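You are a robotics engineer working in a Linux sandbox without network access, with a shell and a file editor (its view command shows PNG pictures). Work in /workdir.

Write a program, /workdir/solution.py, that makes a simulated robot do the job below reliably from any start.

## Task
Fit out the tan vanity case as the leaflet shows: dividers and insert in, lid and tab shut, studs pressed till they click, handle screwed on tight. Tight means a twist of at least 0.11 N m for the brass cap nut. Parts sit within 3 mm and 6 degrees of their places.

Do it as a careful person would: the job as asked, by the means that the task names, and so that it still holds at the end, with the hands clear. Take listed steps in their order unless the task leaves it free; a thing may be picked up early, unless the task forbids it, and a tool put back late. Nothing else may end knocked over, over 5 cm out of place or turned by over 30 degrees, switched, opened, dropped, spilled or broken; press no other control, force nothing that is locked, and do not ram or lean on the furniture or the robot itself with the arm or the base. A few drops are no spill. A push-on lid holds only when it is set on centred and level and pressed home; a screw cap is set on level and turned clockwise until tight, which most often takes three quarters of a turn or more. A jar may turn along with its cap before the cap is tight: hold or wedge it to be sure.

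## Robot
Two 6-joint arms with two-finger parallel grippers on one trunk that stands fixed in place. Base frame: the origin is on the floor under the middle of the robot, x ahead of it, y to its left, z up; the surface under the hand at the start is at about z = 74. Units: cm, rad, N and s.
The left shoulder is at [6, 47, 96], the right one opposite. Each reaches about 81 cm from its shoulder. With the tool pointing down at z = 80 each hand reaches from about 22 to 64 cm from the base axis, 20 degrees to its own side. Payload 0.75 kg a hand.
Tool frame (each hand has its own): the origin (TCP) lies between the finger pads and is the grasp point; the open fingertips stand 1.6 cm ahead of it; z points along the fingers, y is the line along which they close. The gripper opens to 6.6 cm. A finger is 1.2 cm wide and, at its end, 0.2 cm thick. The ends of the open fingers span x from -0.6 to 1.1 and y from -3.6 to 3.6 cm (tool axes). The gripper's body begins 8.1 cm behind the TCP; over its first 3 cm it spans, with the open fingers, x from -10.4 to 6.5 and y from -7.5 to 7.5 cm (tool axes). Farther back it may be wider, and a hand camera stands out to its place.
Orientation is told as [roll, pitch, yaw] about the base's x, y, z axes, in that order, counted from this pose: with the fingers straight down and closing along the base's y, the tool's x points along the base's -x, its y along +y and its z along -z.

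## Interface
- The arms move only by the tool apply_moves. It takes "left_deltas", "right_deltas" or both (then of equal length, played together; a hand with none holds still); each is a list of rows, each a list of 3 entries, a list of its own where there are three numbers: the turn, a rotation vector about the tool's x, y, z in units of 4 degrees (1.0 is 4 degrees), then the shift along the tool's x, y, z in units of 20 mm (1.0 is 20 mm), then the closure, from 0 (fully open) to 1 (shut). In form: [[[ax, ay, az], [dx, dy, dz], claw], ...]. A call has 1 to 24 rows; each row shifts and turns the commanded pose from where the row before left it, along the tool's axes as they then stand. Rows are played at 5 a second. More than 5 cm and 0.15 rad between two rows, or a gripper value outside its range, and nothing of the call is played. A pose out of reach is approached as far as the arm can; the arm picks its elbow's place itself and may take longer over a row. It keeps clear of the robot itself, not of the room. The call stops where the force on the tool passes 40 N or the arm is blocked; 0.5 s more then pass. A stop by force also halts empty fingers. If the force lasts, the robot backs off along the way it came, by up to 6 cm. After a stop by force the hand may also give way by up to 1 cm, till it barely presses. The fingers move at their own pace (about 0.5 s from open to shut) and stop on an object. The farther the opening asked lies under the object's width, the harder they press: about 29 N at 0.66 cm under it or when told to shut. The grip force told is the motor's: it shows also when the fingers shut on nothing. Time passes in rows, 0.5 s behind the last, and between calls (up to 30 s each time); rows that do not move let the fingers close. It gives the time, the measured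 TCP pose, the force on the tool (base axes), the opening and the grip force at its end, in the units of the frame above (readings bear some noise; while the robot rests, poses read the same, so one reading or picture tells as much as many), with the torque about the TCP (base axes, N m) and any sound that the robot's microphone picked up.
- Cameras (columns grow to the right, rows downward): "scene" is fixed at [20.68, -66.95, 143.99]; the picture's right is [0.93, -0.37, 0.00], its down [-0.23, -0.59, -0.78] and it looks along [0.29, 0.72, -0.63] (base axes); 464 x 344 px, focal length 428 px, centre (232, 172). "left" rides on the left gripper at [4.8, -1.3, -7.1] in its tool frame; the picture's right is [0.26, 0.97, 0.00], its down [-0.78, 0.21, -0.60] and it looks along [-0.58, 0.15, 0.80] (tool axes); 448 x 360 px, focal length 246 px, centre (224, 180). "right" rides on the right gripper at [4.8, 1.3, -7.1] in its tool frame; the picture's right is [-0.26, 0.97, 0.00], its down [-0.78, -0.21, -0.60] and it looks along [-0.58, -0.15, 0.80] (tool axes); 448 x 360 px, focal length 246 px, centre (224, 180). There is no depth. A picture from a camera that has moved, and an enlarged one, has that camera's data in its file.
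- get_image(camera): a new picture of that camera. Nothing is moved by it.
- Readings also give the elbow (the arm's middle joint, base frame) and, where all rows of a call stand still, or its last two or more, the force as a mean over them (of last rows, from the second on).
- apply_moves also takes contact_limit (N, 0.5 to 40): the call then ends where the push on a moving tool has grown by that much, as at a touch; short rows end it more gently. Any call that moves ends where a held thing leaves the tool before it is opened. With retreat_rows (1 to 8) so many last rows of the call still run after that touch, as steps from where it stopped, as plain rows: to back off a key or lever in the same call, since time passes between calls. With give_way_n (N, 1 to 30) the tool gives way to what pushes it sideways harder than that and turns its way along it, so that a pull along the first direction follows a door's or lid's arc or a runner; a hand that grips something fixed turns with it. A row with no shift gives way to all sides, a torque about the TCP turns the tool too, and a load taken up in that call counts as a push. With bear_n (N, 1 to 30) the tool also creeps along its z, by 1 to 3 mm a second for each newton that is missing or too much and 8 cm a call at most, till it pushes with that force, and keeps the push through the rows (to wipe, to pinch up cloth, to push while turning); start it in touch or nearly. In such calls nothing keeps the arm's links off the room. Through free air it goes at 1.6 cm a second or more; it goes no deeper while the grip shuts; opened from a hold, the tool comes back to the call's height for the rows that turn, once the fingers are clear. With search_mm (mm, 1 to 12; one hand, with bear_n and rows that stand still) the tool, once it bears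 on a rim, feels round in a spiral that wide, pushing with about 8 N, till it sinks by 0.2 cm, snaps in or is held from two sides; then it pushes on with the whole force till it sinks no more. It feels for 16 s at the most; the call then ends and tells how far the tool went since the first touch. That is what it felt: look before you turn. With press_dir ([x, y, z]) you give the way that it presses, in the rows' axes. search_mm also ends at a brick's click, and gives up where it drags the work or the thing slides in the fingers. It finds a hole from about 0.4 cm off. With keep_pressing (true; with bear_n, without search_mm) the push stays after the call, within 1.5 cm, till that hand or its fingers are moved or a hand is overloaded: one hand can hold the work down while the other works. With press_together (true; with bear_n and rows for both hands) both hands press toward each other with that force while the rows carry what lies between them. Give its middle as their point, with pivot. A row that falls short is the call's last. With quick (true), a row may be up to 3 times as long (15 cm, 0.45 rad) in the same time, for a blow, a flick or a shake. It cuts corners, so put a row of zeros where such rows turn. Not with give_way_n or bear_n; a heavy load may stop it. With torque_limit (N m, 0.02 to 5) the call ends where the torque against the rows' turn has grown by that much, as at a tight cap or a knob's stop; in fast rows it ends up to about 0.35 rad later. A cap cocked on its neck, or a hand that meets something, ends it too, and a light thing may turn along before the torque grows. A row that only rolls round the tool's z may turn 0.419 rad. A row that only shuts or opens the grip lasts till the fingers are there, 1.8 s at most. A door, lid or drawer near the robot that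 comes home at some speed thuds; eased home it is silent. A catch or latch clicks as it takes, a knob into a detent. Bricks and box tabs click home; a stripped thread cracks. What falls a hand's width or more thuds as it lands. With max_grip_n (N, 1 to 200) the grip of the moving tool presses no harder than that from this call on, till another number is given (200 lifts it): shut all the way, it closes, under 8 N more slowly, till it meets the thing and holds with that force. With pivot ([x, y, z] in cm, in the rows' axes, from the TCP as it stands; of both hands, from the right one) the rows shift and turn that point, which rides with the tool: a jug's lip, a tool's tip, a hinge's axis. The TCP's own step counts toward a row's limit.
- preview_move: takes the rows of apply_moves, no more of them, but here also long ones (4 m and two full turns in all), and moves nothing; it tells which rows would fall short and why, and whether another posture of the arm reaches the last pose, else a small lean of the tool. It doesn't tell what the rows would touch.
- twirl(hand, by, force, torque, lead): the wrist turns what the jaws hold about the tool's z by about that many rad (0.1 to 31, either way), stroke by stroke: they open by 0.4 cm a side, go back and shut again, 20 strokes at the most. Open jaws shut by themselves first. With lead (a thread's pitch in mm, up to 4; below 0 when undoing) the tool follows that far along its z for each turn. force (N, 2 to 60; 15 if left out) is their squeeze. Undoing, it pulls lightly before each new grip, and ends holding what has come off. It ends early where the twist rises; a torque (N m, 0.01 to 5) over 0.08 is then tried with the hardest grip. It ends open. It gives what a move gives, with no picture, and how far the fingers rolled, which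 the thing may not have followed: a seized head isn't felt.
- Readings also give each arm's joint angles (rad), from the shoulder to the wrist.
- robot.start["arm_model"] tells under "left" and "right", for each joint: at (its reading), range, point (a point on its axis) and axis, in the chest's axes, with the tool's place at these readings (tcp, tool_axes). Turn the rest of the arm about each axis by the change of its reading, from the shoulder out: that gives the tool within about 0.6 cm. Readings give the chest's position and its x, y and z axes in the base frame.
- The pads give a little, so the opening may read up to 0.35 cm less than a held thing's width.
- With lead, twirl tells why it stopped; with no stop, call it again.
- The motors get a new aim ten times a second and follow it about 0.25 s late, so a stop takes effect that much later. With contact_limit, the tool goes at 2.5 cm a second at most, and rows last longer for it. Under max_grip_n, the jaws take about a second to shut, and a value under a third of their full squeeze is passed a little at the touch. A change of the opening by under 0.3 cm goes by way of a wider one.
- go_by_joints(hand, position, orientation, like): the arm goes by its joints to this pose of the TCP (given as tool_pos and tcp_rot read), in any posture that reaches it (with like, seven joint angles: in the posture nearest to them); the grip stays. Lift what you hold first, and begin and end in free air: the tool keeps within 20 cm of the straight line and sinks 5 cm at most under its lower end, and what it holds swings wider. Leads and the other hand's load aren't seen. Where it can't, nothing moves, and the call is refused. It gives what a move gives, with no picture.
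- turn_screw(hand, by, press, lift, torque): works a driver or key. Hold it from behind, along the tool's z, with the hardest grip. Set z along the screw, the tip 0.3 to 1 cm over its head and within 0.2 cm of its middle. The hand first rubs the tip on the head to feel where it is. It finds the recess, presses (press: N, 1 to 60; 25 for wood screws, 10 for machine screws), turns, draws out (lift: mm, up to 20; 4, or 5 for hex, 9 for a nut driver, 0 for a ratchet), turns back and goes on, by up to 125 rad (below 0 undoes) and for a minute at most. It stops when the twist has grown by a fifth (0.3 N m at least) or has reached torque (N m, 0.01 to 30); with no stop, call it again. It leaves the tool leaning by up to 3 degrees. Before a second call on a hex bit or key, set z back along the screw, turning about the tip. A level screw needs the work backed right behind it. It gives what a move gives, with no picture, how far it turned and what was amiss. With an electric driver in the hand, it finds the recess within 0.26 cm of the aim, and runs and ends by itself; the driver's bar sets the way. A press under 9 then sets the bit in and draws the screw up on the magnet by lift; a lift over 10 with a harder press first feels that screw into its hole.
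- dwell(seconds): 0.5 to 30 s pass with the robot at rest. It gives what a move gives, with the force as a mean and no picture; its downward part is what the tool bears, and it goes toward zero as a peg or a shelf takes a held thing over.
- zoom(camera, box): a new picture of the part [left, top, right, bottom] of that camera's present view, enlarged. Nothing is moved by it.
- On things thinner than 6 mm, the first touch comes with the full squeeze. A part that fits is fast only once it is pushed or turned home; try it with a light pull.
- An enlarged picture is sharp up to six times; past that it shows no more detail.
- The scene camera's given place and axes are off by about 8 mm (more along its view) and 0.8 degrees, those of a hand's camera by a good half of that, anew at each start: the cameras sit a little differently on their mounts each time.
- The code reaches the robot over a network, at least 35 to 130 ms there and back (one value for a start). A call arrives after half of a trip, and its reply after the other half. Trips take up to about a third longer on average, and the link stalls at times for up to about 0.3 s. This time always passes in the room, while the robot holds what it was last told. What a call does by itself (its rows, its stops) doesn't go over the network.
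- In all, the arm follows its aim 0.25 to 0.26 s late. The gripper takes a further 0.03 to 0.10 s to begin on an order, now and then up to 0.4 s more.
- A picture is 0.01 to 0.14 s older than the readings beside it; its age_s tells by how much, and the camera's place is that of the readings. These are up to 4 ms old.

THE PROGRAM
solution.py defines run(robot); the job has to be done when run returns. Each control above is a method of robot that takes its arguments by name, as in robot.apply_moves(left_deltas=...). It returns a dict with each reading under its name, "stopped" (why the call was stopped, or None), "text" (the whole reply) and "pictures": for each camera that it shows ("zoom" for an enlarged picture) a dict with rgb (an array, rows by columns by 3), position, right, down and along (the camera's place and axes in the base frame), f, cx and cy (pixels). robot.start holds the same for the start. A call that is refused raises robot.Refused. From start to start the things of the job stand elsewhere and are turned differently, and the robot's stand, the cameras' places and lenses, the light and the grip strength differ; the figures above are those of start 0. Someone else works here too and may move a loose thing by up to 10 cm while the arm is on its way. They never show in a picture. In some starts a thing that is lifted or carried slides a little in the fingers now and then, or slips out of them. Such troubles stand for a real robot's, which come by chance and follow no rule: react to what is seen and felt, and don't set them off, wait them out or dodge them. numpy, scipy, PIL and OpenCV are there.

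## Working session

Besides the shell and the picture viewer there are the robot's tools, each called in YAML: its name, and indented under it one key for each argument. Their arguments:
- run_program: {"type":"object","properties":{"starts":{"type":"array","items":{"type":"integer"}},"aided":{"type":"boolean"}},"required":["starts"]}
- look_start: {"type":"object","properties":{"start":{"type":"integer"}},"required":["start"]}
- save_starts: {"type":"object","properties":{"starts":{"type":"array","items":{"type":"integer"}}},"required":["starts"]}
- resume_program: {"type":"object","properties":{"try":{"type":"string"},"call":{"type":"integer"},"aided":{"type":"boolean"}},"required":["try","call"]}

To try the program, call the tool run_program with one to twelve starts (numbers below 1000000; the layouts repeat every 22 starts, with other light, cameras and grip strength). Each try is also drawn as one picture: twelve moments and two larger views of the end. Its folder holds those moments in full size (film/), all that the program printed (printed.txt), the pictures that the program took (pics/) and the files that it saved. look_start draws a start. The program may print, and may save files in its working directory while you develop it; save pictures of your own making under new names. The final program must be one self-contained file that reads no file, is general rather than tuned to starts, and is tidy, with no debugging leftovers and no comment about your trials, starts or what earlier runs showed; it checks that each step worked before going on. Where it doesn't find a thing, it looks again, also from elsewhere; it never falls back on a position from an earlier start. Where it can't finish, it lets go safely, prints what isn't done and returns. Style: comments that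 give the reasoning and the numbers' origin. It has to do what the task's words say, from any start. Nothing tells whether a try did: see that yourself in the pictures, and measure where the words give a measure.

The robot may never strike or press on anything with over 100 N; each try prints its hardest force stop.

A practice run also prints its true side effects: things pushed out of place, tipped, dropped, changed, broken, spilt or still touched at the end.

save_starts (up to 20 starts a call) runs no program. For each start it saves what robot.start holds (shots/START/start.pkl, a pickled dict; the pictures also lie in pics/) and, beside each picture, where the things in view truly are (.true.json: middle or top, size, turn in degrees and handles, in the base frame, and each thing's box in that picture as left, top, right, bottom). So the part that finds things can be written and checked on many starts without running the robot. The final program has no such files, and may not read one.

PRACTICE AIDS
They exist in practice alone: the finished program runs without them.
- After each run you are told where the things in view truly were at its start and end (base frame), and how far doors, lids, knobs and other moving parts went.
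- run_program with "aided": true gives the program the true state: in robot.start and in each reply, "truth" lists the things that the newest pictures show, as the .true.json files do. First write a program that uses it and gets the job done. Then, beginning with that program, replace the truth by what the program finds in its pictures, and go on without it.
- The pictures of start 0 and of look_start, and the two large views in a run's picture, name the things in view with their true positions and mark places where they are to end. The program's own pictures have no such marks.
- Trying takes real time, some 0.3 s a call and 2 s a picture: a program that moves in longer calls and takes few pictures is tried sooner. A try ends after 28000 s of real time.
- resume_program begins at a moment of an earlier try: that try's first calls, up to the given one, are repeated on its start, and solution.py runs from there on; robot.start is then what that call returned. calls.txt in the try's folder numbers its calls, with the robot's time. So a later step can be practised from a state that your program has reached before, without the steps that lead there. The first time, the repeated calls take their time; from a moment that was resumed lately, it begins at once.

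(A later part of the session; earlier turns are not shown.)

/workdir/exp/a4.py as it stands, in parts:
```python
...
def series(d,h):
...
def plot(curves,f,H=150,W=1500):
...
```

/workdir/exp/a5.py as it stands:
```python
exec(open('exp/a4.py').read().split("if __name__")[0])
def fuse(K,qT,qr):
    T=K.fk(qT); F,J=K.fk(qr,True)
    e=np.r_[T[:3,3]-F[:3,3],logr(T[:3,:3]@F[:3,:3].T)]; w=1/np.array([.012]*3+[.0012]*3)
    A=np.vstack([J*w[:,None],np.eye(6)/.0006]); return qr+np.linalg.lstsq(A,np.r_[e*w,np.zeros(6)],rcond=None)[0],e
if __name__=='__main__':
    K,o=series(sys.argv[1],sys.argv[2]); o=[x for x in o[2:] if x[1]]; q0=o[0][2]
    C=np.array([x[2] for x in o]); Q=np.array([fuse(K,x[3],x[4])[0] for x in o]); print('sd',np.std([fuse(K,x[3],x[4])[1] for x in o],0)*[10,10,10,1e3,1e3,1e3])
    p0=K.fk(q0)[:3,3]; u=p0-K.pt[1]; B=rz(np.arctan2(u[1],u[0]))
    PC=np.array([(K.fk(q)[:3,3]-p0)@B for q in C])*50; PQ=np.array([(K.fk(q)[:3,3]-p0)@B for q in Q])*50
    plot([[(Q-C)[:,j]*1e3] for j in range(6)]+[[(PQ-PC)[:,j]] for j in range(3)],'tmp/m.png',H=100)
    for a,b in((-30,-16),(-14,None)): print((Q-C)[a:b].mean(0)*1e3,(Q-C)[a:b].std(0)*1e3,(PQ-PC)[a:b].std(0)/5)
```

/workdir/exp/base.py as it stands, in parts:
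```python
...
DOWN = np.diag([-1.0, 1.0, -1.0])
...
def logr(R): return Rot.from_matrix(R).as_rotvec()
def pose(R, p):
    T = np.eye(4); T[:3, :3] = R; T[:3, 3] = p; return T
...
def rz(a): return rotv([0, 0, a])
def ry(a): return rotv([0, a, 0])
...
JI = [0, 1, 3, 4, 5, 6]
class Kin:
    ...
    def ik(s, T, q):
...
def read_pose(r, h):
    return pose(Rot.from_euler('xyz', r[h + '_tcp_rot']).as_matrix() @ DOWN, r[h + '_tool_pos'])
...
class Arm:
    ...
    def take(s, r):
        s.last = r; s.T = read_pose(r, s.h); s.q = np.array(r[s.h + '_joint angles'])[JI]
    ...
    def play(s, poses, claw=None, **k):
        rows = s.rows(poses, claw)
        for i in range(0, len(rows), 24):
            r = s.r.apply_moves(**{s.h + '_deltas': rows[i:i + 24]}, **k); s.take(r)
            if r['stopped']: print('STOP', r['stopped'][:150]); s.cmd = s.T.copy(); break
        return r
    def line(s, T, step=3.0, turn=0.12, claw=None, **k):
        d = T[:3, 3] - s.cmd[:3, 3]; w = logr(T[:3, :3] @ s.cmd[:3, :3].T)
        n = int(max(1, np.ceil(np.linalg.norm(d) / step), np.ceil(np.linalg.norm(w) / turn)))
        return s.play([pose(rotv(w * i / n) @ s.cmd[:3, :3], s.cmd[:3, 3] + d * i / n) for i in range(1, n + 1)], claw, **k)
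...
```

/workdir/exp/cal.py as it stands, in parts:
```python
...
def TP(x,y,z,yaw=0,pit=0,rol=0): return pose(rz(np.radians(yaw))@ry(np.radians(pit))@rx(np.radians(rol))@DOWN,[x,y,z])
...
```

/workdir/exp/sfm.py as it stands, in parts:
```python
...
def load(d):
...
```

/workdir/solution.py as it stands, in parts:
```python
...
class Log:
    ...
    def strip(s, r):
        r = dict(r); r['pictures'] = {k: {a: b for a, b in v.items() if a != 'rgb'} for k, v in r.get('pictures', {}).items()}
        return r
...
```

View /workdir/tmp/m.png

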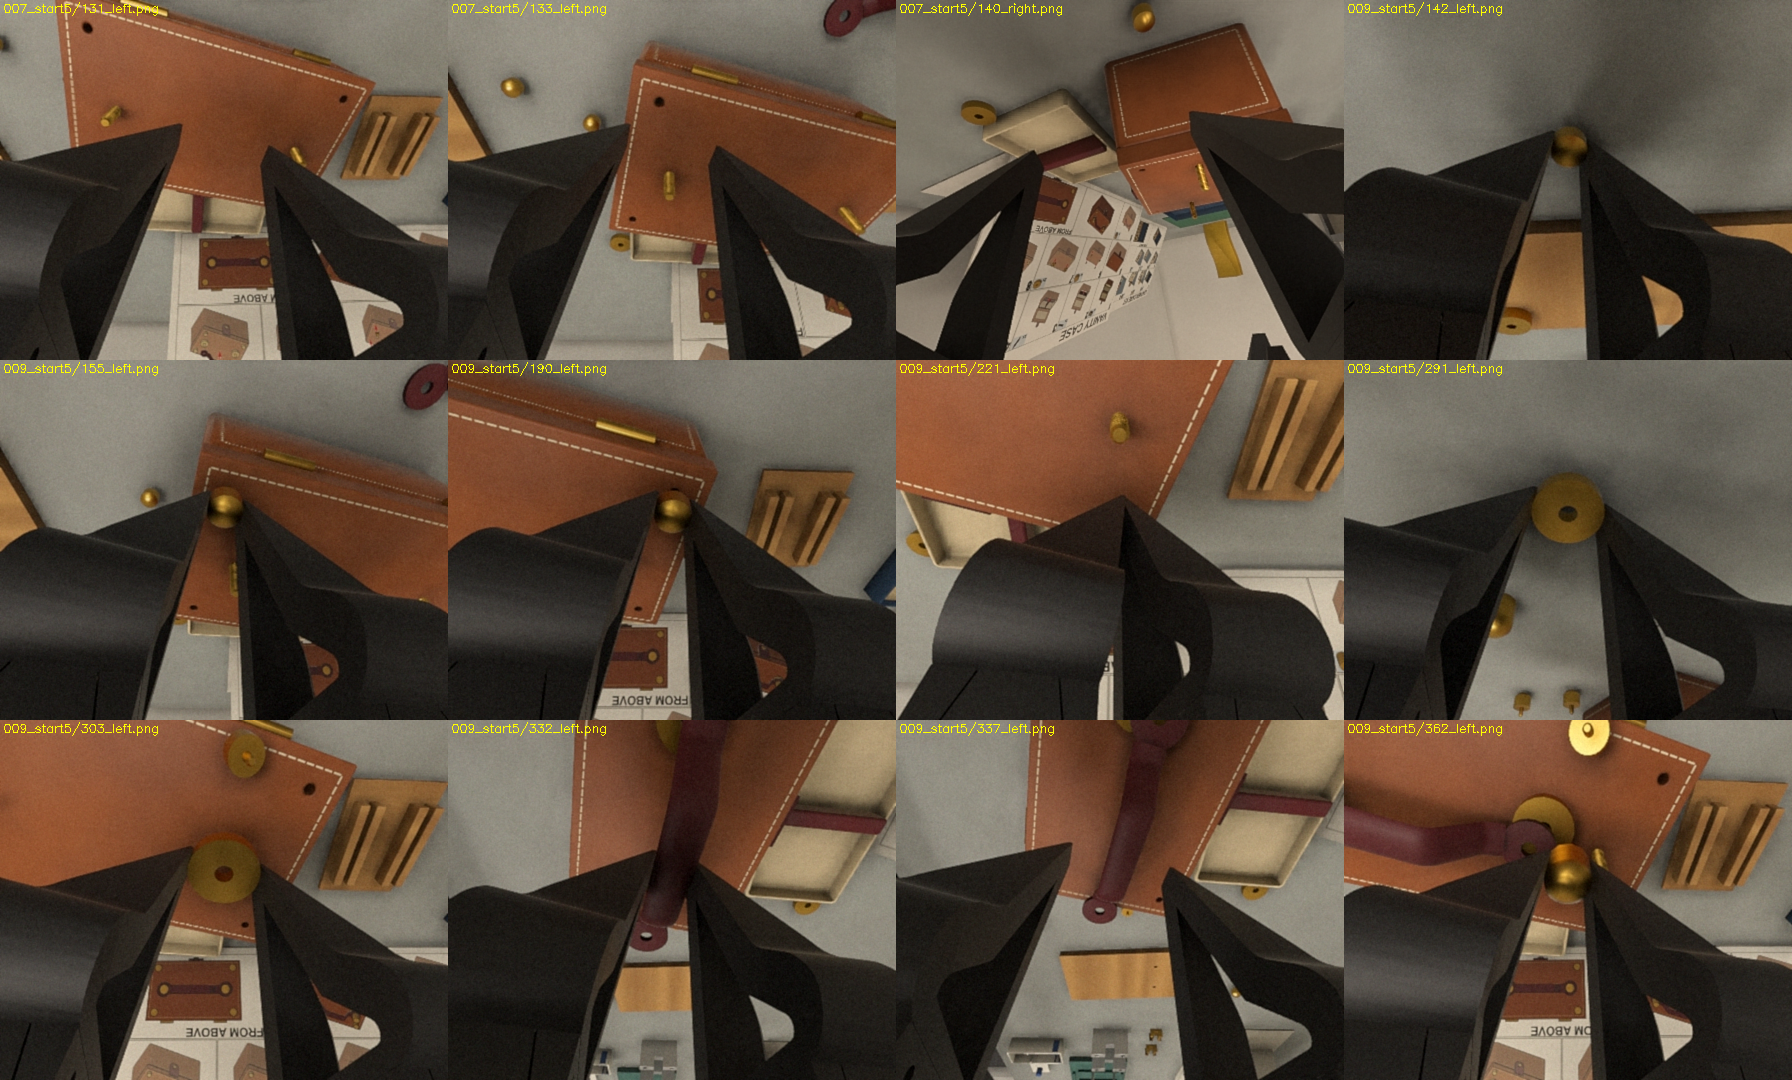

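```bash
cd /workdir && python exp/a5.py runs/010_start5 right | tail -5; python - <<'E'
import pickle
log=pickle.load(open('/workdir/runs/010_start5/log.pkl','rb'))
print(log[40][2]['text'])
for i in range(18,100,4): r=log[i][2]; print(r['right_force'],r['right_torque'],end=' | ')
E
```

```text
sd [0.3 0.3 0.4 1.  1.1 1.1]
[-0.7  8.7 -3.1  2.5 -0.9 -3.9] [0.7 2.3 1.7 1.5 1.7 1.6] [0.7 0.5 1. ]
[-2.1  8.8 -1.8  1.9 -2.2 -6.7] [0.8 1.8 3.6 1.3 1.8 2.5] [0.9 0.4 0.7]
time: 36.5
left_tool_pos: [37.0, 19.3, 101.09]
left_tcp_rot: [0.009, 0.014, -0.002]
left_force: [0.3, -0.1, 0.0]
left_torque: [-0.01, -0.02, -0.01]
left_opening: 6.6
left_finger_force: 0.1
left_joint angles: [0.728, 0.209, 0.0, 1.463, 0.003, 1.487, 0.726]
left_elbow: [15.02, 39.0, 124.1]
right_tool_pos: [40.92, -15.08, 84.95]
right_tcp_rot: [-0.031, 0.089, 0.785]
right_force: [0.3, 1.6, -1.3]
right_torque: [0.06, -0.04, 0.0]
right_opening: 6.6
right_finger_force: 0.1
right_joint angles: [0.756, 0.599, 0.0, 1.405, -0.037, 1.225, -0.019]
right_elbow: [21.92, -32.0, 117.38]
right joints allow a turn about the tool's z of: [2.967, -2.967]
chest position: [-0.01, -0.01, 95.99]
chest axes: [[1.0, 0.0, 0.0], [0.0, 1.0, 0.0], [0.0, 0.0, 1.0]]
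[2.6, 0.9, 2.7] [-0.13, 0.12, -0.01] | [-1.8, -2.5, 1.5] [0.13, -0.12, 0.02] | [-1.9, -2.5, 1.7] [0.13, -0.12, 0.07] | [-2.5, -1.8, 0.5] [0.09, -0.16, 0.0] | [0.9, -0.1, 2.2] [-0.16, 0.08, 0.03] | [1.2, 1.0, -0.4] [-0.12, 0.12, 0.0] | [-0.3, -0.2, -1.7] [-0.08, 0.07, -0.04] | [-0.6, -0.9, -3.3] [0.12, -0.1, -0.01] | [1.2, 0.8, -3.3] [0.09, -0.09, -0.01] | [1.3, 1.2, -3.7] [0.02, -0.04, -0.01] | [2.8, 3.3, -3.2] [-0.09, 0.13, -0.07] | [3.3, 3.0, -3.6] [-0.03, 0.06, -0.02] | [3.2, 2.2, -3.0] [-0.03, 0.08, -0.01] | [-0.3, -1.0, -4.6] [0.14, -0.1, 0.0] | [5.6, 5.5, -1.0] [-0.14, 0.1, -0.02] | [3.5, 3.0, -0.2] [-0.05, 0.09, 0.01] | [-0.9, -0.7, 1.2] [0.03, -0.14, 0.02] | [1.5, 0.3, 3.1] [-0.19, 0.07, 0.0] | [-0.6, -0.9, 1.2] [0.01, -0.03, 0.01] | [0.7, 0.3, 1.5] [-0.13, 0.07, 0.0] | [-0.3, -0.4, -0.9] [0.06, -0.12, 0.06] | 
```

View /workdir/tmp/m.png

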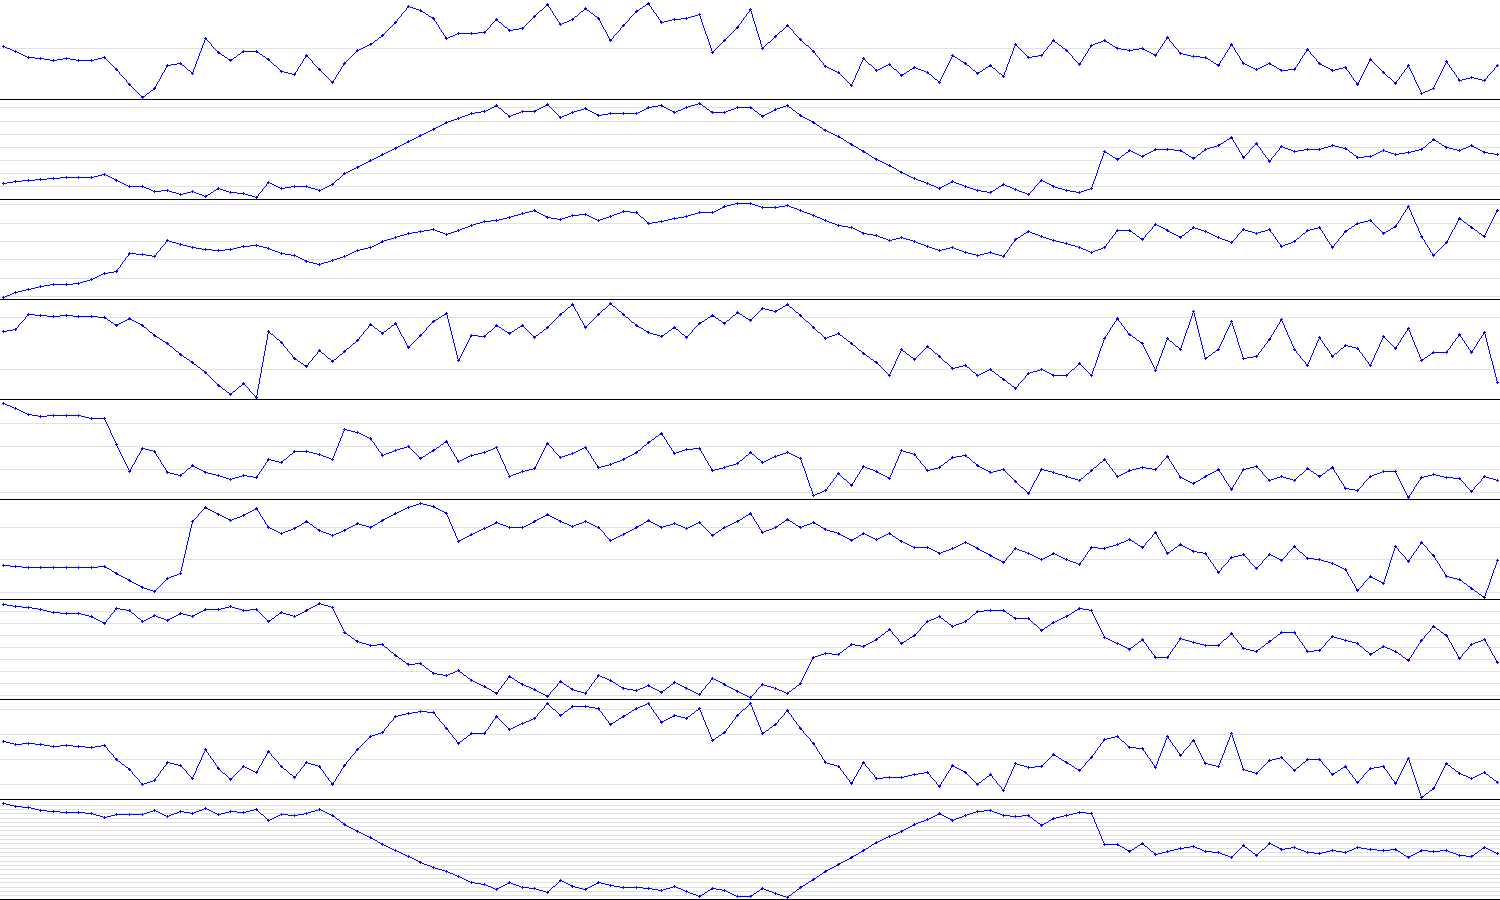

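```bash
cd /workdir && cat > exp/a6.py <<'E'
exec(open('exp/a5.py').read().split("\nif __name__")[0])
d='runs/010_start5';h='right'
log=pickle.load(open(d+'/log.pkl','rb'))
K,o=series(d,h); idx=[i for i,x in enumerate(o) if i>=2 and x[1]]
C=np.array([o[i][2] for i in idx]); Q=np.array([fuse(K,o[i][3],o[i][4])[0] for i in idx])
tau=np.array([K.fk(q,True)[1].T@np.r_[np.array(log[i][2][h+'_force'])/100,log[i][2][h+'_torque']] for q,i in zip(Q,idx)])
E=(Q-C)*1e3
cur=[]
for j in range(6):
    a,b=np.polyfit(tau[20:88,j],E[20:88,j],1); print(j,'mrad/Nm',round(a,1),'off',round(b,1),'tau range',np.percentile(tau[20:88,j],[10,90]).round(2).tolist(),'res',np.std(E[20:88,j]-a*tau[20:88,j]).round(2))
    cur.append([E[:,j],a*tau[:,j]+b,np.r_[0,np.diff(Q[:,j])]*1e3])
plot(cur,'tmp/m.png',H=140)
def fk(q,s):
    R=rz(s*q[0]); p=np.array([6,-47*s,96.])+R@ry(q[1])@[6,0,30]; R=R@ry(q[1]+q[2]); p=p+30*R[:,2]; R=R@rz(s*q[3])@ry(q[4])@rz(s*q[5]); return pose(R,p+20*R[:,2])
for dd in('runs/004_start3','runs/004_start5'):
  lg=pickle.load(open(dd+'/log.pkl','rb'))
  for h,s in(('left',-1),('right',1)):
    e=[]
    for n,k,r in lg:
        if 'time' in r:
            F=fk(np.array(r[h+'_joint angles'])[JI],s); T=read_pose(r,h); e.append(np.r_[(T-F)[:3,3]*10,logr(T[:3,:3]@F[:3,:3].T)*1e3])
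    with np.printoptions(precision=2): print(h,np.mean(e,0),np.std(e,0))
E
python exp/a6.py
```

```text
0 mrad/Nm 0.9 off 0.3 tau range [-0.32, 0.38] res 1.71
1 mrad/Nm 11.4 off 5.1 tau range [-0.99, 1.72] res 4.95
2 mrad/Nm 0.6 off -2.3 tau range [-1.14, 1.14] res 4.6
3 mrad/Nm 8.3 off 2.6 tau range [-0.15, 0.17] res 1.9
4 mrad/Nm 1.9 off 2.3 tau range [-0.88, 0.45] res 2.8
5 mrad/Nm 32.8 off -0.7 tau range [-0.04, 0.04] res 1.99
left [-0.19  0.31  0.33 -0.03 -0.73  0.76] [0.25 0.27 0.34 1.01 1.22 0.98]
right [-0.34 -0.18  0.27  0.09 -0.8  -0.97] [0.16 0.18 0.23 0.84 1.14 0.95]
left [-0.24  0.28  0.3  -0.02 -0.54  0.98] [0.22 0.21 0.35 0.95 1.14 0.93]
right [-0.11 -0.21  0.28  0.32 -0.98 -0.16] [0.24 0.3  0.28 1.14 1.28 0.77]
```

View /workdir/tmp/m.png

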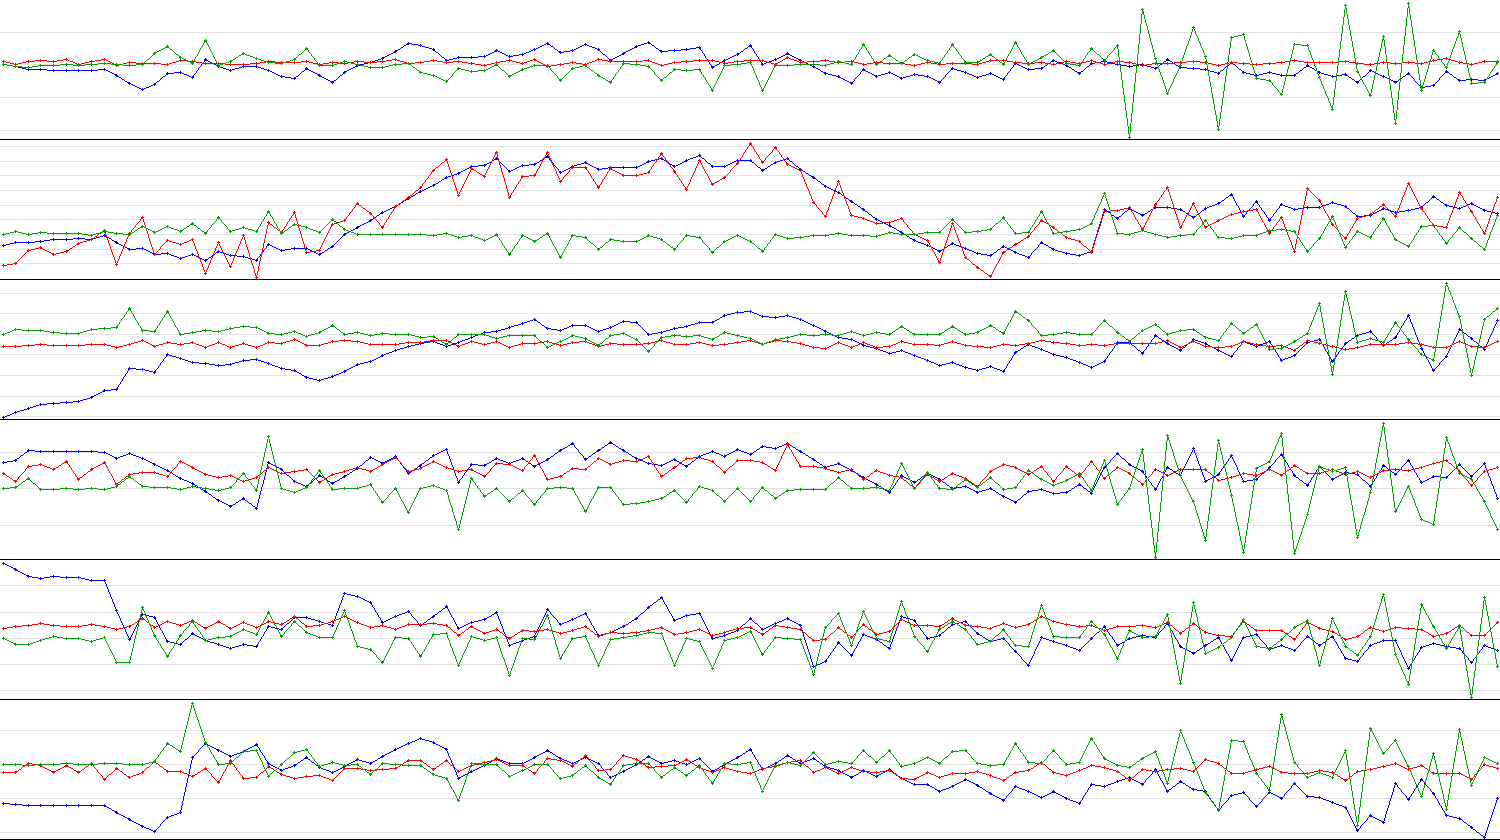

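```bash
cd /workdir && cat > exp/e7.py <<'E'
def main(robot):
    import os
    print(os.getcwd(), os.path.exists('/workdir/exp/base.py'), os.cpu_count())
    A=Arm(robot,'right')
    A.line(TP(38,-20,104,40)); A.line(TP(38,-20,88,40))
    q=A.k.ik(A.cmd,A.q)
    def gj(q):
        T=A.k.fk(q); r=robot.go_by_joints(hand='right',position=T[:3,3].tolist(),orientation=Rot.from_matrix(T[:3,:3]@DOWN).as_euler('xyz').tolist(),like=np.insert(q,2,0).tolist()); A.take(r); A.cmd=T
    rec=[]
    for mode in(0,1,2):
        for j,st in((4,1.2),(0,0.6),(2,1.5)):
            for d in [1]*12+[-1]*16:
                q[j]+=d*st*1e-3
                if mode==0: A.play([A.k.fk(q)])
                elif mode==1: A.play([A.k.fk(q-[0,.012,0,0,0,0]),A.k.fk(q-[0,.004,0,0,0,0])]*2)
                else: gj(q)
                rec.append((q.copy(),A.k.ik(A.T,A.q),A.q.copy(),A.last['time']))
    pickle.dump((rec,A.last['text']),open('rec.pkl','wb'))
E
cat exp/base.py exp/cal.py exp/e7.py > solution.py
```

```text
(no output)
```

run_program:
  starts: [5]
  aided: true

```text
start 5: the program ran to its end; ended at 265 s after 254 calls; force stops 0; side effects: none; picture: runs/011_start5/film.png
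truly, at the start (base frame, cm): tan vanity case middle [44.9, 18.1, 77.9], turned 84.0 degrees; long divider middle [47.1, 39.4, 76.8], turned 2.0 degrees; short divider middle [47.3, 35.0, 76.8], turned 2.0 degrees; cream jewellery insert middle [30.6, 9.2, 75.3], turned -100.0 degrees; leather handle middle [30.7, 29.3, 75.5], turned -60.0 degrees; brass handle collar middle [58.9, 6.9, 74.3], turned -120.0 degrees; brass handle collar middle [36.9, -14.5, 75.3], turned -136.0 degrees; brass cap nut middle [45.6, -12.4, 76.0], turned -23.0 degrees; brass cap nut middle [59.3, -21.5, 75.0], turned -102.0 degrees; brass corner stud middle [63.3, -13.0, 74.8], turned 66.0 degrees; brass corner stud middle [39.9, -0.3, 74.8], turned 6.0 degrees; brass corner stud middle [26.4, -3.8, 74.8], turned -98.0 degrees; brass corner stud middle [42.5, 5.5, 74.8], turned 170.0 degrees; closing tab middle [35.7, 19.1, 94.7], turned to 85.0 degrees (shut 0.0, open 100.0); vanity case lid middle [37.4, 19.0, 87.1], turned to 102.0 degrees (shut 0.0, open 102.0); divider stand middle [47.2, 37.2, 75.0], turned -88.0 degrees
truly, at the end (base frame, cm): tan vanity case middle [44.9, 18.1, 77.9], turned 84.0 degrees; long divider middle [47.1, 39.4, 76.8], turned 2.0 degrees; short divider middle [47.3, 35.0, 76.8], turned 2.0 degrees; cream jewellery insert middle [30.6, 9.2, 75.3], turned -100.0 degrees; leather handle middle [30.7, 29.3, 75.5], turned -60.0 degrees; brass handle collar middle [58.9, 6.9, 74.3], turned -120.0 degrees; brass handle collar middle [36.9, -14.5, 75.3], turned -136.0 degrees; brass cap nut middle [45.6, -12.4, 76.0], turned -23.0 degrees; brass cap nut middle [59.3, -21.5, 75.0], turned -102.0 degrees; brass corner stud middle [63.3, -13.0, 74.8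], turned 66.0 degrees; brass corner stud middle [39.9, -0.3, 74.8], turned 6.0 degrees; brass corner stud middle [26.4, -3.8, 74.8], turned -98.0 degrees; brass corner stud middle [42.5, 5.5, 74.8], turned 170.0 degrees; closing tab middle [35.7, 19.1, 94.7], turned to 85.0 degrees (shut 0.0, open 100.0); vanity case lid middle [37.4, 19.0, 87.1], turned to 102.0 degrees (shut 0.0, open 102.0); roller cheek middle [43.5, -28.5, 76.3], turned -90.0 degrees
truly, parts that move: closing tab turns from 0 (shut) to 100 (open) degrees: 85 at the start, 85 to 85 on the way, 85 at the end; vanity case lid turns from 0 (shut) to 102 (open) degrees: 102 at the start, 102 to 102 on the way, 102 at the end
/workdir/runs/011_start5 True 2
```

```bash
cd /workdir && cat > exp/a7.py <<'E'
exec(open('exp/a5.py').read().split("\nif __name__")[0])
d='runs/011_start5';h='right'
log=pickle.load(open(d+'/log.pkl','rb')); K=Kin(log[0][2]['arm_model'][h])
rec,tx=pickle.load(open(d+'/rec.pkl','rb'))
C=np.array([r[0] for r in rec]); Q=np.array([fuse(K,r[1],r[2])[0] for r in rec]); print([rec[i][3] for i in(0,84,168,251)])
plot([[(C[:,j]-C[0,j])*1e3,(Q[:,j]-C[0,j])*1e3] for j in range(6)],'tmp/m.png',H=150,W=1700)
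E
python exp/a7.py
```

```text
[4.5, 74.9, 195.4, 264.9]
```

View /workdir/tmp/m.png

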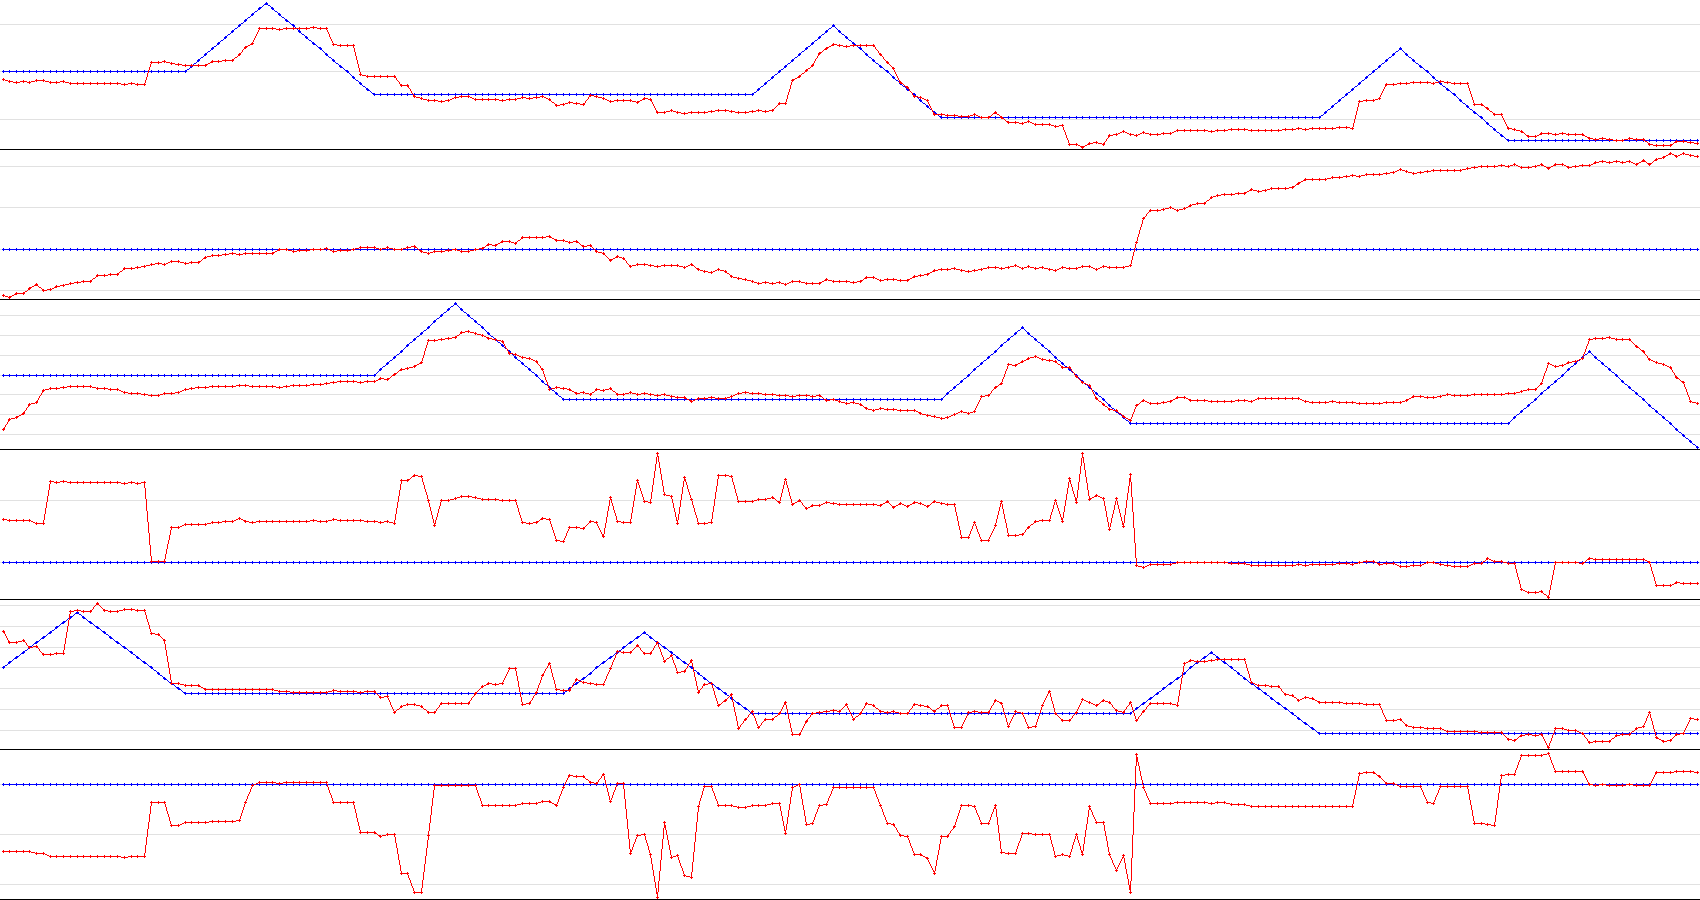

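```bash
cd /workdir && cat > src/00_head.py <<'E'
"""Fit out the vanity case: dividers, insert, lid, tab, studs, collars, handle and cap nuts.

Units are cm, rad and N. A pose is a 4 x 4 matrix in the base frame.
"""
import itertools

import cv2
import numpy as np
from scipy import linalg, ndimage
from scipy.spatial.transform import Rotation

TABLE = 74.0                          # height of the work surface, as the task gives it
DOWN = np.diag([-1.0, 1.0, -1.0])     # tool axes with the fingers straight down
UP = np.array([0.0, 0.0, 1.0])
DEG = np.pi / 180


class Setback(Exception):
    """A step did not work out; it may be tried again after a fresh look."""


# ---------------------------------------------------------------- geometry

def turn(vector):
    """Rotation matrices for any stack of rotation vectors."""
    vector = np.array(vector, float)
    return Rotation.from_rotvec(vector.reshape(-1, 3)).as_matrix().reshape(vector.shape + (3,))


def turn_vector(R):
    return Rotation.from_matrix(R.reshape(-1, 3, 3)).as_rotvec().reshape(R.shape[:-1])


def rx(angle):
    return turn(np.multiply.outer(angle, [1, 0, 0]))


def ry(angle):
    return turn(np.multiply.outer(angle, [0, 1, 0]))


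def rz(angle):
    return turn(np.multiply.outer(angle, [0, 0, 1]))


def pose(R=np.eye(3), p=(0, 0, 0)):
    T = np.zeros(np.broadcast_shapes(R.shape[:-2], np.shape(p)[:-1]) + (4, 4))
    T[..., :3, :3], T[..., :3, 3], T[..., 3, 3] = R, p, 1
    return T


def shift(x=0.0, y=0.0, z=0.0):
    return pose(p=(x, y, z))


def moved(T, points):
    """Points (n x 3) carried by a pose or by each of a stack of poses."""
    return np.asarray(points, float) @ np.swapaxes(T[..., :3, :3], -1, -2) + T[..., None, :3, 3]


def twist(x):
    """The pose for six small numbers: a shift and a rotation vector."""
    return pose(turn(x[..., 3:]), x[..., :3])


def yaw_of(T):
    return np.arctan2(T[1, 0], T[0, 0])


def norm(v):
    return np.linalg.norm(v, axis=-1)


def unit(v):
    return v / np.maximum(norm(v), 1e-9)[..., None]


inv = np.linalg.inv
E
cat > src/10_arm.py <<'E'


# ---------------------------------------------------------------- arms

JOINTS = [0, 1, 3, 4, 5, 6]           # the third of the seven listed joints is fixed
TIP = shift(0.4, 0, 1.6)              # middle of the fingertips' ends in the tool frame
# Half the play that friction leaves between a joint and its aim, found by driving each joint slowly
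# to and fro. The shoulder's is per cm of reach, since its friction grows with the load.
PLAY = np.array([2.0, 0.33, 4.5, 1.0, 1.5, 1.5]) * 1e-3
DROOP = 0.19e-3                       # the middle of the shoulder's play lies this far down, per cm of reach


class Arm:
    """One arm. q are joint angles as the motors read them; poses are where the fingertips truly are."""

    def __init__(self, robot, name):
        self.robot, self.name = robot, name
        model = robot.start["arm_model"][name]
        points = np.array(model["point"])
        self.shoulder = points[1] + robot.start["chest position"]
        self.sense = np.sign(model["axis"][0][2])       # the arms mirror each other
        self.limits = np.array(model["range"])[JOINTS]
        upper = points[3] - points[1]
        self.upper, self.fore = norm(upper), norm(points[5] - points[3])
        self.hand = norm(model["tcp"] - points[5])
        heading = rz(self.sense * model["at"][0])[:, 0]
        self.crook = np.arctan2(upper @ heading, upper[2]) - model["at"][1]
        self.offset, self.sag, self.base = np.zeros(6), np.zeros(3), np.eye(4)
        self.read(robot.start)
        self.told_mount = inv(self.told) @ told_camera(robot.start["pictures"][name])
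        self.mount = self.told_mount
        self.aim, self.slack = self.q.copy(), np.zeros(6)
        self.opening = 6.6

    def chain(self, q):
        """Elbow, wrist and TCP pose of the ideal arm."""
        R = rz(self.sense * q[..., 0])
        elbow = self.shoulder + self.upper * (R @ ry(q[..., 1] + self.crook))[..., 2]
        R = R @ ry(q[..., 1] + q[..., 2])
        wrist = elbow + self.fore * R[..., 2]
        R = R @ rz(self.sense * q[..., 3]) @ ry(q[..., 4]) @ rz(self.sense * q[..., 5])
        return elbow, wrist, pose(R, wrist + self.hand * R[..., 2])

    def unchain(self, T):
        """Joint angles of the ideal arm for TCP poses, elbow up; nan where they are out of reach."""
        d = T[..., :3, 3] - self.hand * T[..., :3, 2] - self.shoulder
        heading, span = np.arctan2(d[..., 1], d[..., 0]), norm(d)
        with np.errstate(invalid="ignore"):
            rise = np.arccos((span ** 2 + self.upper ** 2 - self.fore ** 2) / (2 * span * self.upper))
            fall = np.arccos((span ** 2 + self.fore ** 2 - self.upper ** 2) / (2 * span * self.fore))
        line = np.arccos(d[..., 2] / span)
        lean, slope = line - rise - self.crook, line + np.nan_to_num(fall)
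        W = np.swapaxes(rz(heading) @ ry(slope), -1, -2) @ T[..., :3, :3]
        side = np.where(W[..., 0, 2] < 0, -1, 1)        # keeps the forearm's roll within a quarter turn
        roll = np.arctan2(side * W[..., 1, 2], side * W[..., 0, 2])
        spin = np.arctan2(side * W[..., 2, 1], -side * W[..., 2, 0])
        bend = side * np.arccos(np.clip(W[..., 2, 2], -1, 1))
        s = self.sense
        return np.stack([s * heading, lean, slope - lean, s * roll, bend, s * spin], -1)

    def flex(self, q):
        """True minus read joint angles: fixed offsets, and a sag that grows with each pitch joint's lever."""
        out = np.sin(np.stack([q[..., 1] + self.crook, q[..., 1] + q[..., 2],
                               q[..., 1] + q[..., 2] + q[..., 4]], -1))
        error = self.offset + np.zeros_like(q)
        error[..., [1, 2, 4]] += self.sag * (out @ [[1, 0, 0], [0.7, 1, 0], [0.2, 0.3, 1]] - [1.3, 1, 0])
        return error

    def tcp(self, q):
        return self.base @ self.chain(q + self.flex(q))[2]

    def tip(self, q=None):
        return self.tcp(self.q if q is None else q) @ TIP

    def solve(self, T):
        """Read joint angles that put the fingertips at the poses T; nan where the arm can't."""
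        q = self.unchain(inv(self.base) @ T @ inv(TIP))
        q = q - self.flex(q - self.offset)
        low, high = self.limits[:, 0] + 0.06, self.limits[:, 1] - 0.06
        low[2] = 0.5                                    # a nearly straight elbow can't be steered
        return np.where(((q > low) & (q < high)).all(-1)[..., None], q, np.nan)

    def read(self, reply):
        """Take in a reply. The told position is good to 0.1 mm, the told joints and angles only to about
        0.6 and 1.2 mrad, so the three are blended with those weights."""
        self.reply = reply
        n = self.name
        self.told = pose(Rotation.from_euler("xyz", reply[n + "_tcp_rot"]).as_matrix() @ DOWN, reply[n + "_tool_pos"])
        q = np.array(reply[n + "_joint angles"])[JOINTS]
        D = inv(self.told) @ self.chain(q + np.vstack([np.zeros(6), 1e-4 * np.eye(6)]))[2]
        miss = np.c_[D[:, :3, 3] / 0.01, turn_vector(D[:, :3, :3]) / 1.2e-3]
        A = np.vstack([(miss[1:] - miss[0]).T / 1e-4, np.eye(6) / 0.6e-3])
        self.q = q - np.linalg.lstsq(A, np.r_[miss[0], np.zeros(6)], rcond=None)[0]
        self.gap = reply[n + "_opening"]

    def reach(self, q):
        return norm((self.chain(q)[1] - self.shoulder)[..., :2])

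    def play_width(self, q):
        width = PLAY + np.zeros_like(q)
        width[..., 1] *= self.reach(q)
        return width

    def rows(self, aims):
        """The rows that take the commanded pose through these joint aims."""
        T = self.chain(np.vstack([self.aim, aims]))[2]
        D = inv(T[:-1]) @ T[1:]
        return [[(a / (4 * DEG)).tolist(), (d / 2).tolist(), 1 - self.opening / 6.6]
                for a, d in zip(turn_vector(D[:, :3, :3]), D[:, :3, 3])]

    def send(self, aims, **options):
        """Play joint aims, one a row. Tells whether all were played."""
        aims = np.atleast_2d(aims)
        for part in np.array_split(aims, -(-len(aims) // 24)):
            before = self.aim - self.q
            self.read(self.robot.apply_moves(**{self.name + "_deltas": self.rows(part)}, **options))
            if self.reply["stopped"]:
                self.aim, self.slack = self.q.copy(), np.zeros(6)
                return False
            self.aim = part[-1].copy()
            self.slack = np.clip(self.slack + (self.aim - self.q - before) / self.play_width(self.q), -1, 1)
        return True

    def follow(self, path, pace=3.5):
        """Follow a path of joint angles at up to pace cm a row, easing in and out. Each joint's aim
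        leads it by its play, so that the arm keeps to the path in spite of friction."""
        path = densify(np.vstack([self.q, path]))
        T = self.chain(path)[2]
        D = inv(T[:-1]) @ T[1:]
        cost = np.maximum(norm(D[:, :3, 3]), norm(turn_vector(D[:, :3, :3])) * 30) / pace + 1e-6
        done = np.r_[0, np.cumsum(cost)]
        steps = np.r_[0.3, 0.7, np.ones(int(max(np.ceil(done[-1] - 2), 0))), 0.7, 0.3]
        marks = np.cumsum(steps) / steps.sum() * done[-1]
        qs = np.stack([np.interp(marks, done, joint) for joint in path.T], -1)
        aims, last, lead = [], self.q, self.slack
        for q in qs:
            lead = np.where(abs(q - last) > 5e-4, np.sign(q - last), lead)
            aims.append(q + lead * self.play_width(q) - [0, DROOP * self.reach(q), 0, 0, 0, 0])
            last = q
        if not self.send(aims):
            raise Setback("the %s arm met something" % self.name)
        self.slack = lead

    def line(self, T, start=None):
        """Joint path for a straight move of the fingertips."""
        path = self.solve(between(self.tip() if start is None else start, T))
        if np.isnan(path[-1]).any():
            raise Setback("out of the %s arm's reach" % self.name)
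        return path[~np.isnan(path[:, 0])]

    def nudge(self, change):
        """Shift the aim a little. The robot ignores changes under about 2 mm, so the shoulder's aim
        first makes a larger detour within its play, which moves nothing."""
        aim = self.aim + change
        detour = -np.copysign(0.016, self.slack[1])
        if not self.send([aim + [0, detour, 0, 0, 0, 0], aim]):
            raise Setback("the %s arm met something" % self.name)

    def settle(self, T, across=0.05, height=0.1, tries=10):
        """Bring the fingertips onto a near pose in free air. The wrist has the least play and the
        shortest lever, so it makes up for what the heavy joints leave."""
        for attempt in range(tries):
            now = self.tip()
            miss = (T - now)[:3, 3]
            need = self.solve(T) - self.q
            if norm(miss[:2]) < across and abs(miss[2]) < height and norm(turn_vector(T[:3, :3] @ now[:3, :3].T)) < 0.012:
                return attempt
            still = np.r_[abs(need[0]) < 2.5e-3, abs(miss[2]) < height * 0.8 and abs(need[1]) < 5e-3, abs(need[2]) < 3e-3]
            need[:3][still] = 0
            J = (self.tip(self.q + 1e-4 * np.eye(6)) - now)[:, :2, 3].T / 1e-4
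            need[3:5] += np.linalg.solve(J[:, 3:5].T @ J[:, 3:5] + 4 * np.eye(2), J[:, 3:5].T @ (miss[:2] - J @ need))
            lead = np.where(abs(need) > 1e-3, np.sign(need), self.slack * [0.5, 0.85, 0.5, 1, 1, 1])
            self.nudge(self.gain * need + 0.85 * (lead - self.slack) * self.play_width(self.q))
        return tries


def densify(path, step=0.02):
    """The same joint path with no gap over step rad."""
    parts = [np.linspace(a, b, int(abs(b - a).max() / step) + 2)[1:] for a, b in zip(path, path[1:])]
    return np.vstack([path[:1]] + parts)


def between(A, B, step=0.7):
    """Poses along the straight way from A to B."""
    spin, way = turn_vector(B[:3, :3] @ A[:3, :3].T), (B - A)[:3, 3]
    share = np.linspace(0, 1, int(max(norm(way), 12 * norm(spin)) / step) + 2)[:, None]
    return pose(turn(share * spin) @ A[:3, :3], A[:3, 3] + share * way)


def told_camera(picture):
    u, _, v = np.linalg.svd(np.c_[picture["right"], picture["down"], picture["along"]])
    return pose(u @ v, picture["position"])
E
cat > exp/log.py <<'E'

import pickle, time, traceback
np.set_printoptions(precision=2,suppress=True,linewidth=200)
class Log:
    def __init__(s, robot):
        s.robot = robot; s.start = robot.start; s.Refused = robot.Refused
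        s.log = [('start', {}, s.strip(robot.start))]; s.truth=robot.start.get('truth')
    def strip(s, r):
        r = dict(r); r['pictures'] = {k: {a: b for a, b in v.items() if a != 'rgb'} for k, v in r.get('pictures', {}).items()}
        return r
    def __getattr__(s, n):
        if n.startswith('__'): raise AttributeError(n)
        def f(**k):
            r = getattr(s.robot, n)(**k); s.log.append((n, k, s.strip(r))); s.truth=r.get('truth',s.truth); return r
        return f
    def save(s): pickle.dump(s.log, open('log.pkl', 'wb'))
def TP(x,y,z,yaw=0,pit=0,rol=0): return pose(rz(yaw*DEG)@ry(pit*DEG)@rx(rol*DEG)@DOWN,[x,y,z])
def run(robot):
    L = Log(robot)
    try: main(L)
    except Exception: print(traceback.format_exc()[-900:])
    finally: L.save(); print(' '*1500)
E
cat > exp/e8.py <<'E'
def main(robot):
    rng=np.random.default_rng(1)
    A=Arm(robot,'right'); A.gain=0.8
    A.follow(A.line(shift(z=4)@A.tip())); A.follow(A.line(TP(36,-24,104,40)))
    for i in range(18):
        A.gain=[0.55,0.75,0.95][i%3]
        r=rng.uniform(32,54); T=TP(6+r*.87,-47+r*.5,85,rng.uniform(-40,100))
        A.follow(np.vstack([A.line(shift(z=5)@T),A.line(shift(z=0.2)@T,shift(z=5)@T)])); e0=(A.tip()-T)[:3,3]@rz(.52); lag=(A.q-A.aim)*1e3
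        n=A.settle(T); e1=(A.tip()-T)[:3,3]@rz(.52)
        q=A.q.copy(); A.nudge(np.array([0,0.4/r+(1-A.slack[1])*A.play_width(q)[1],0,0,0,0])); d=(A.tip()-A.tip(q))[:3,3]@rz(.52)
        A.follow(A.line(shift(z=4)@T)); e3=(A.tip()-shift(z=4)@T)[:3,3]@rz(.52)
        print('r %.0f'%r,'open',e0,'lag',lag.round()[[1,2,4]],'n',n,e1,'step',d,'up',e3,((A.q-A.aim)*1e3).round()[[1,2,4]])
E
cat src/00_head.py src/10_arm.py exp/log.py exp/e8.py > solution.py; python -c "
import pickle,solution as S
class R: start=pickle.load(open('shots/5/start.pkl','rb'))
for h in('left','right'):
  A=S.Arm(R,h); print(A.q,A.solve(A.tip())-A.q,A.upper,A.fore,A.hand,A.crook,(A.tcp(A.q)-A.told)[:3,3])"
```

```text
[ 0.73  0.21  1.46 -0.    1.49  0.73] [ 0. -0.  0. -0. -0. -0.] 30.583853583222634 30.007627363722044 19.972668825172065 0.19579109789184326 [ 0.   -0.01  0.  ]
[0.9  0.24 1.26 0.   1.65 0.89] [ 0.  0. -0. -0.  0.  0.] 30.587561197323332 30.000439996773384 19.97266882517206 0.19593143870326382 [-0.   -0.   -0.01]
```

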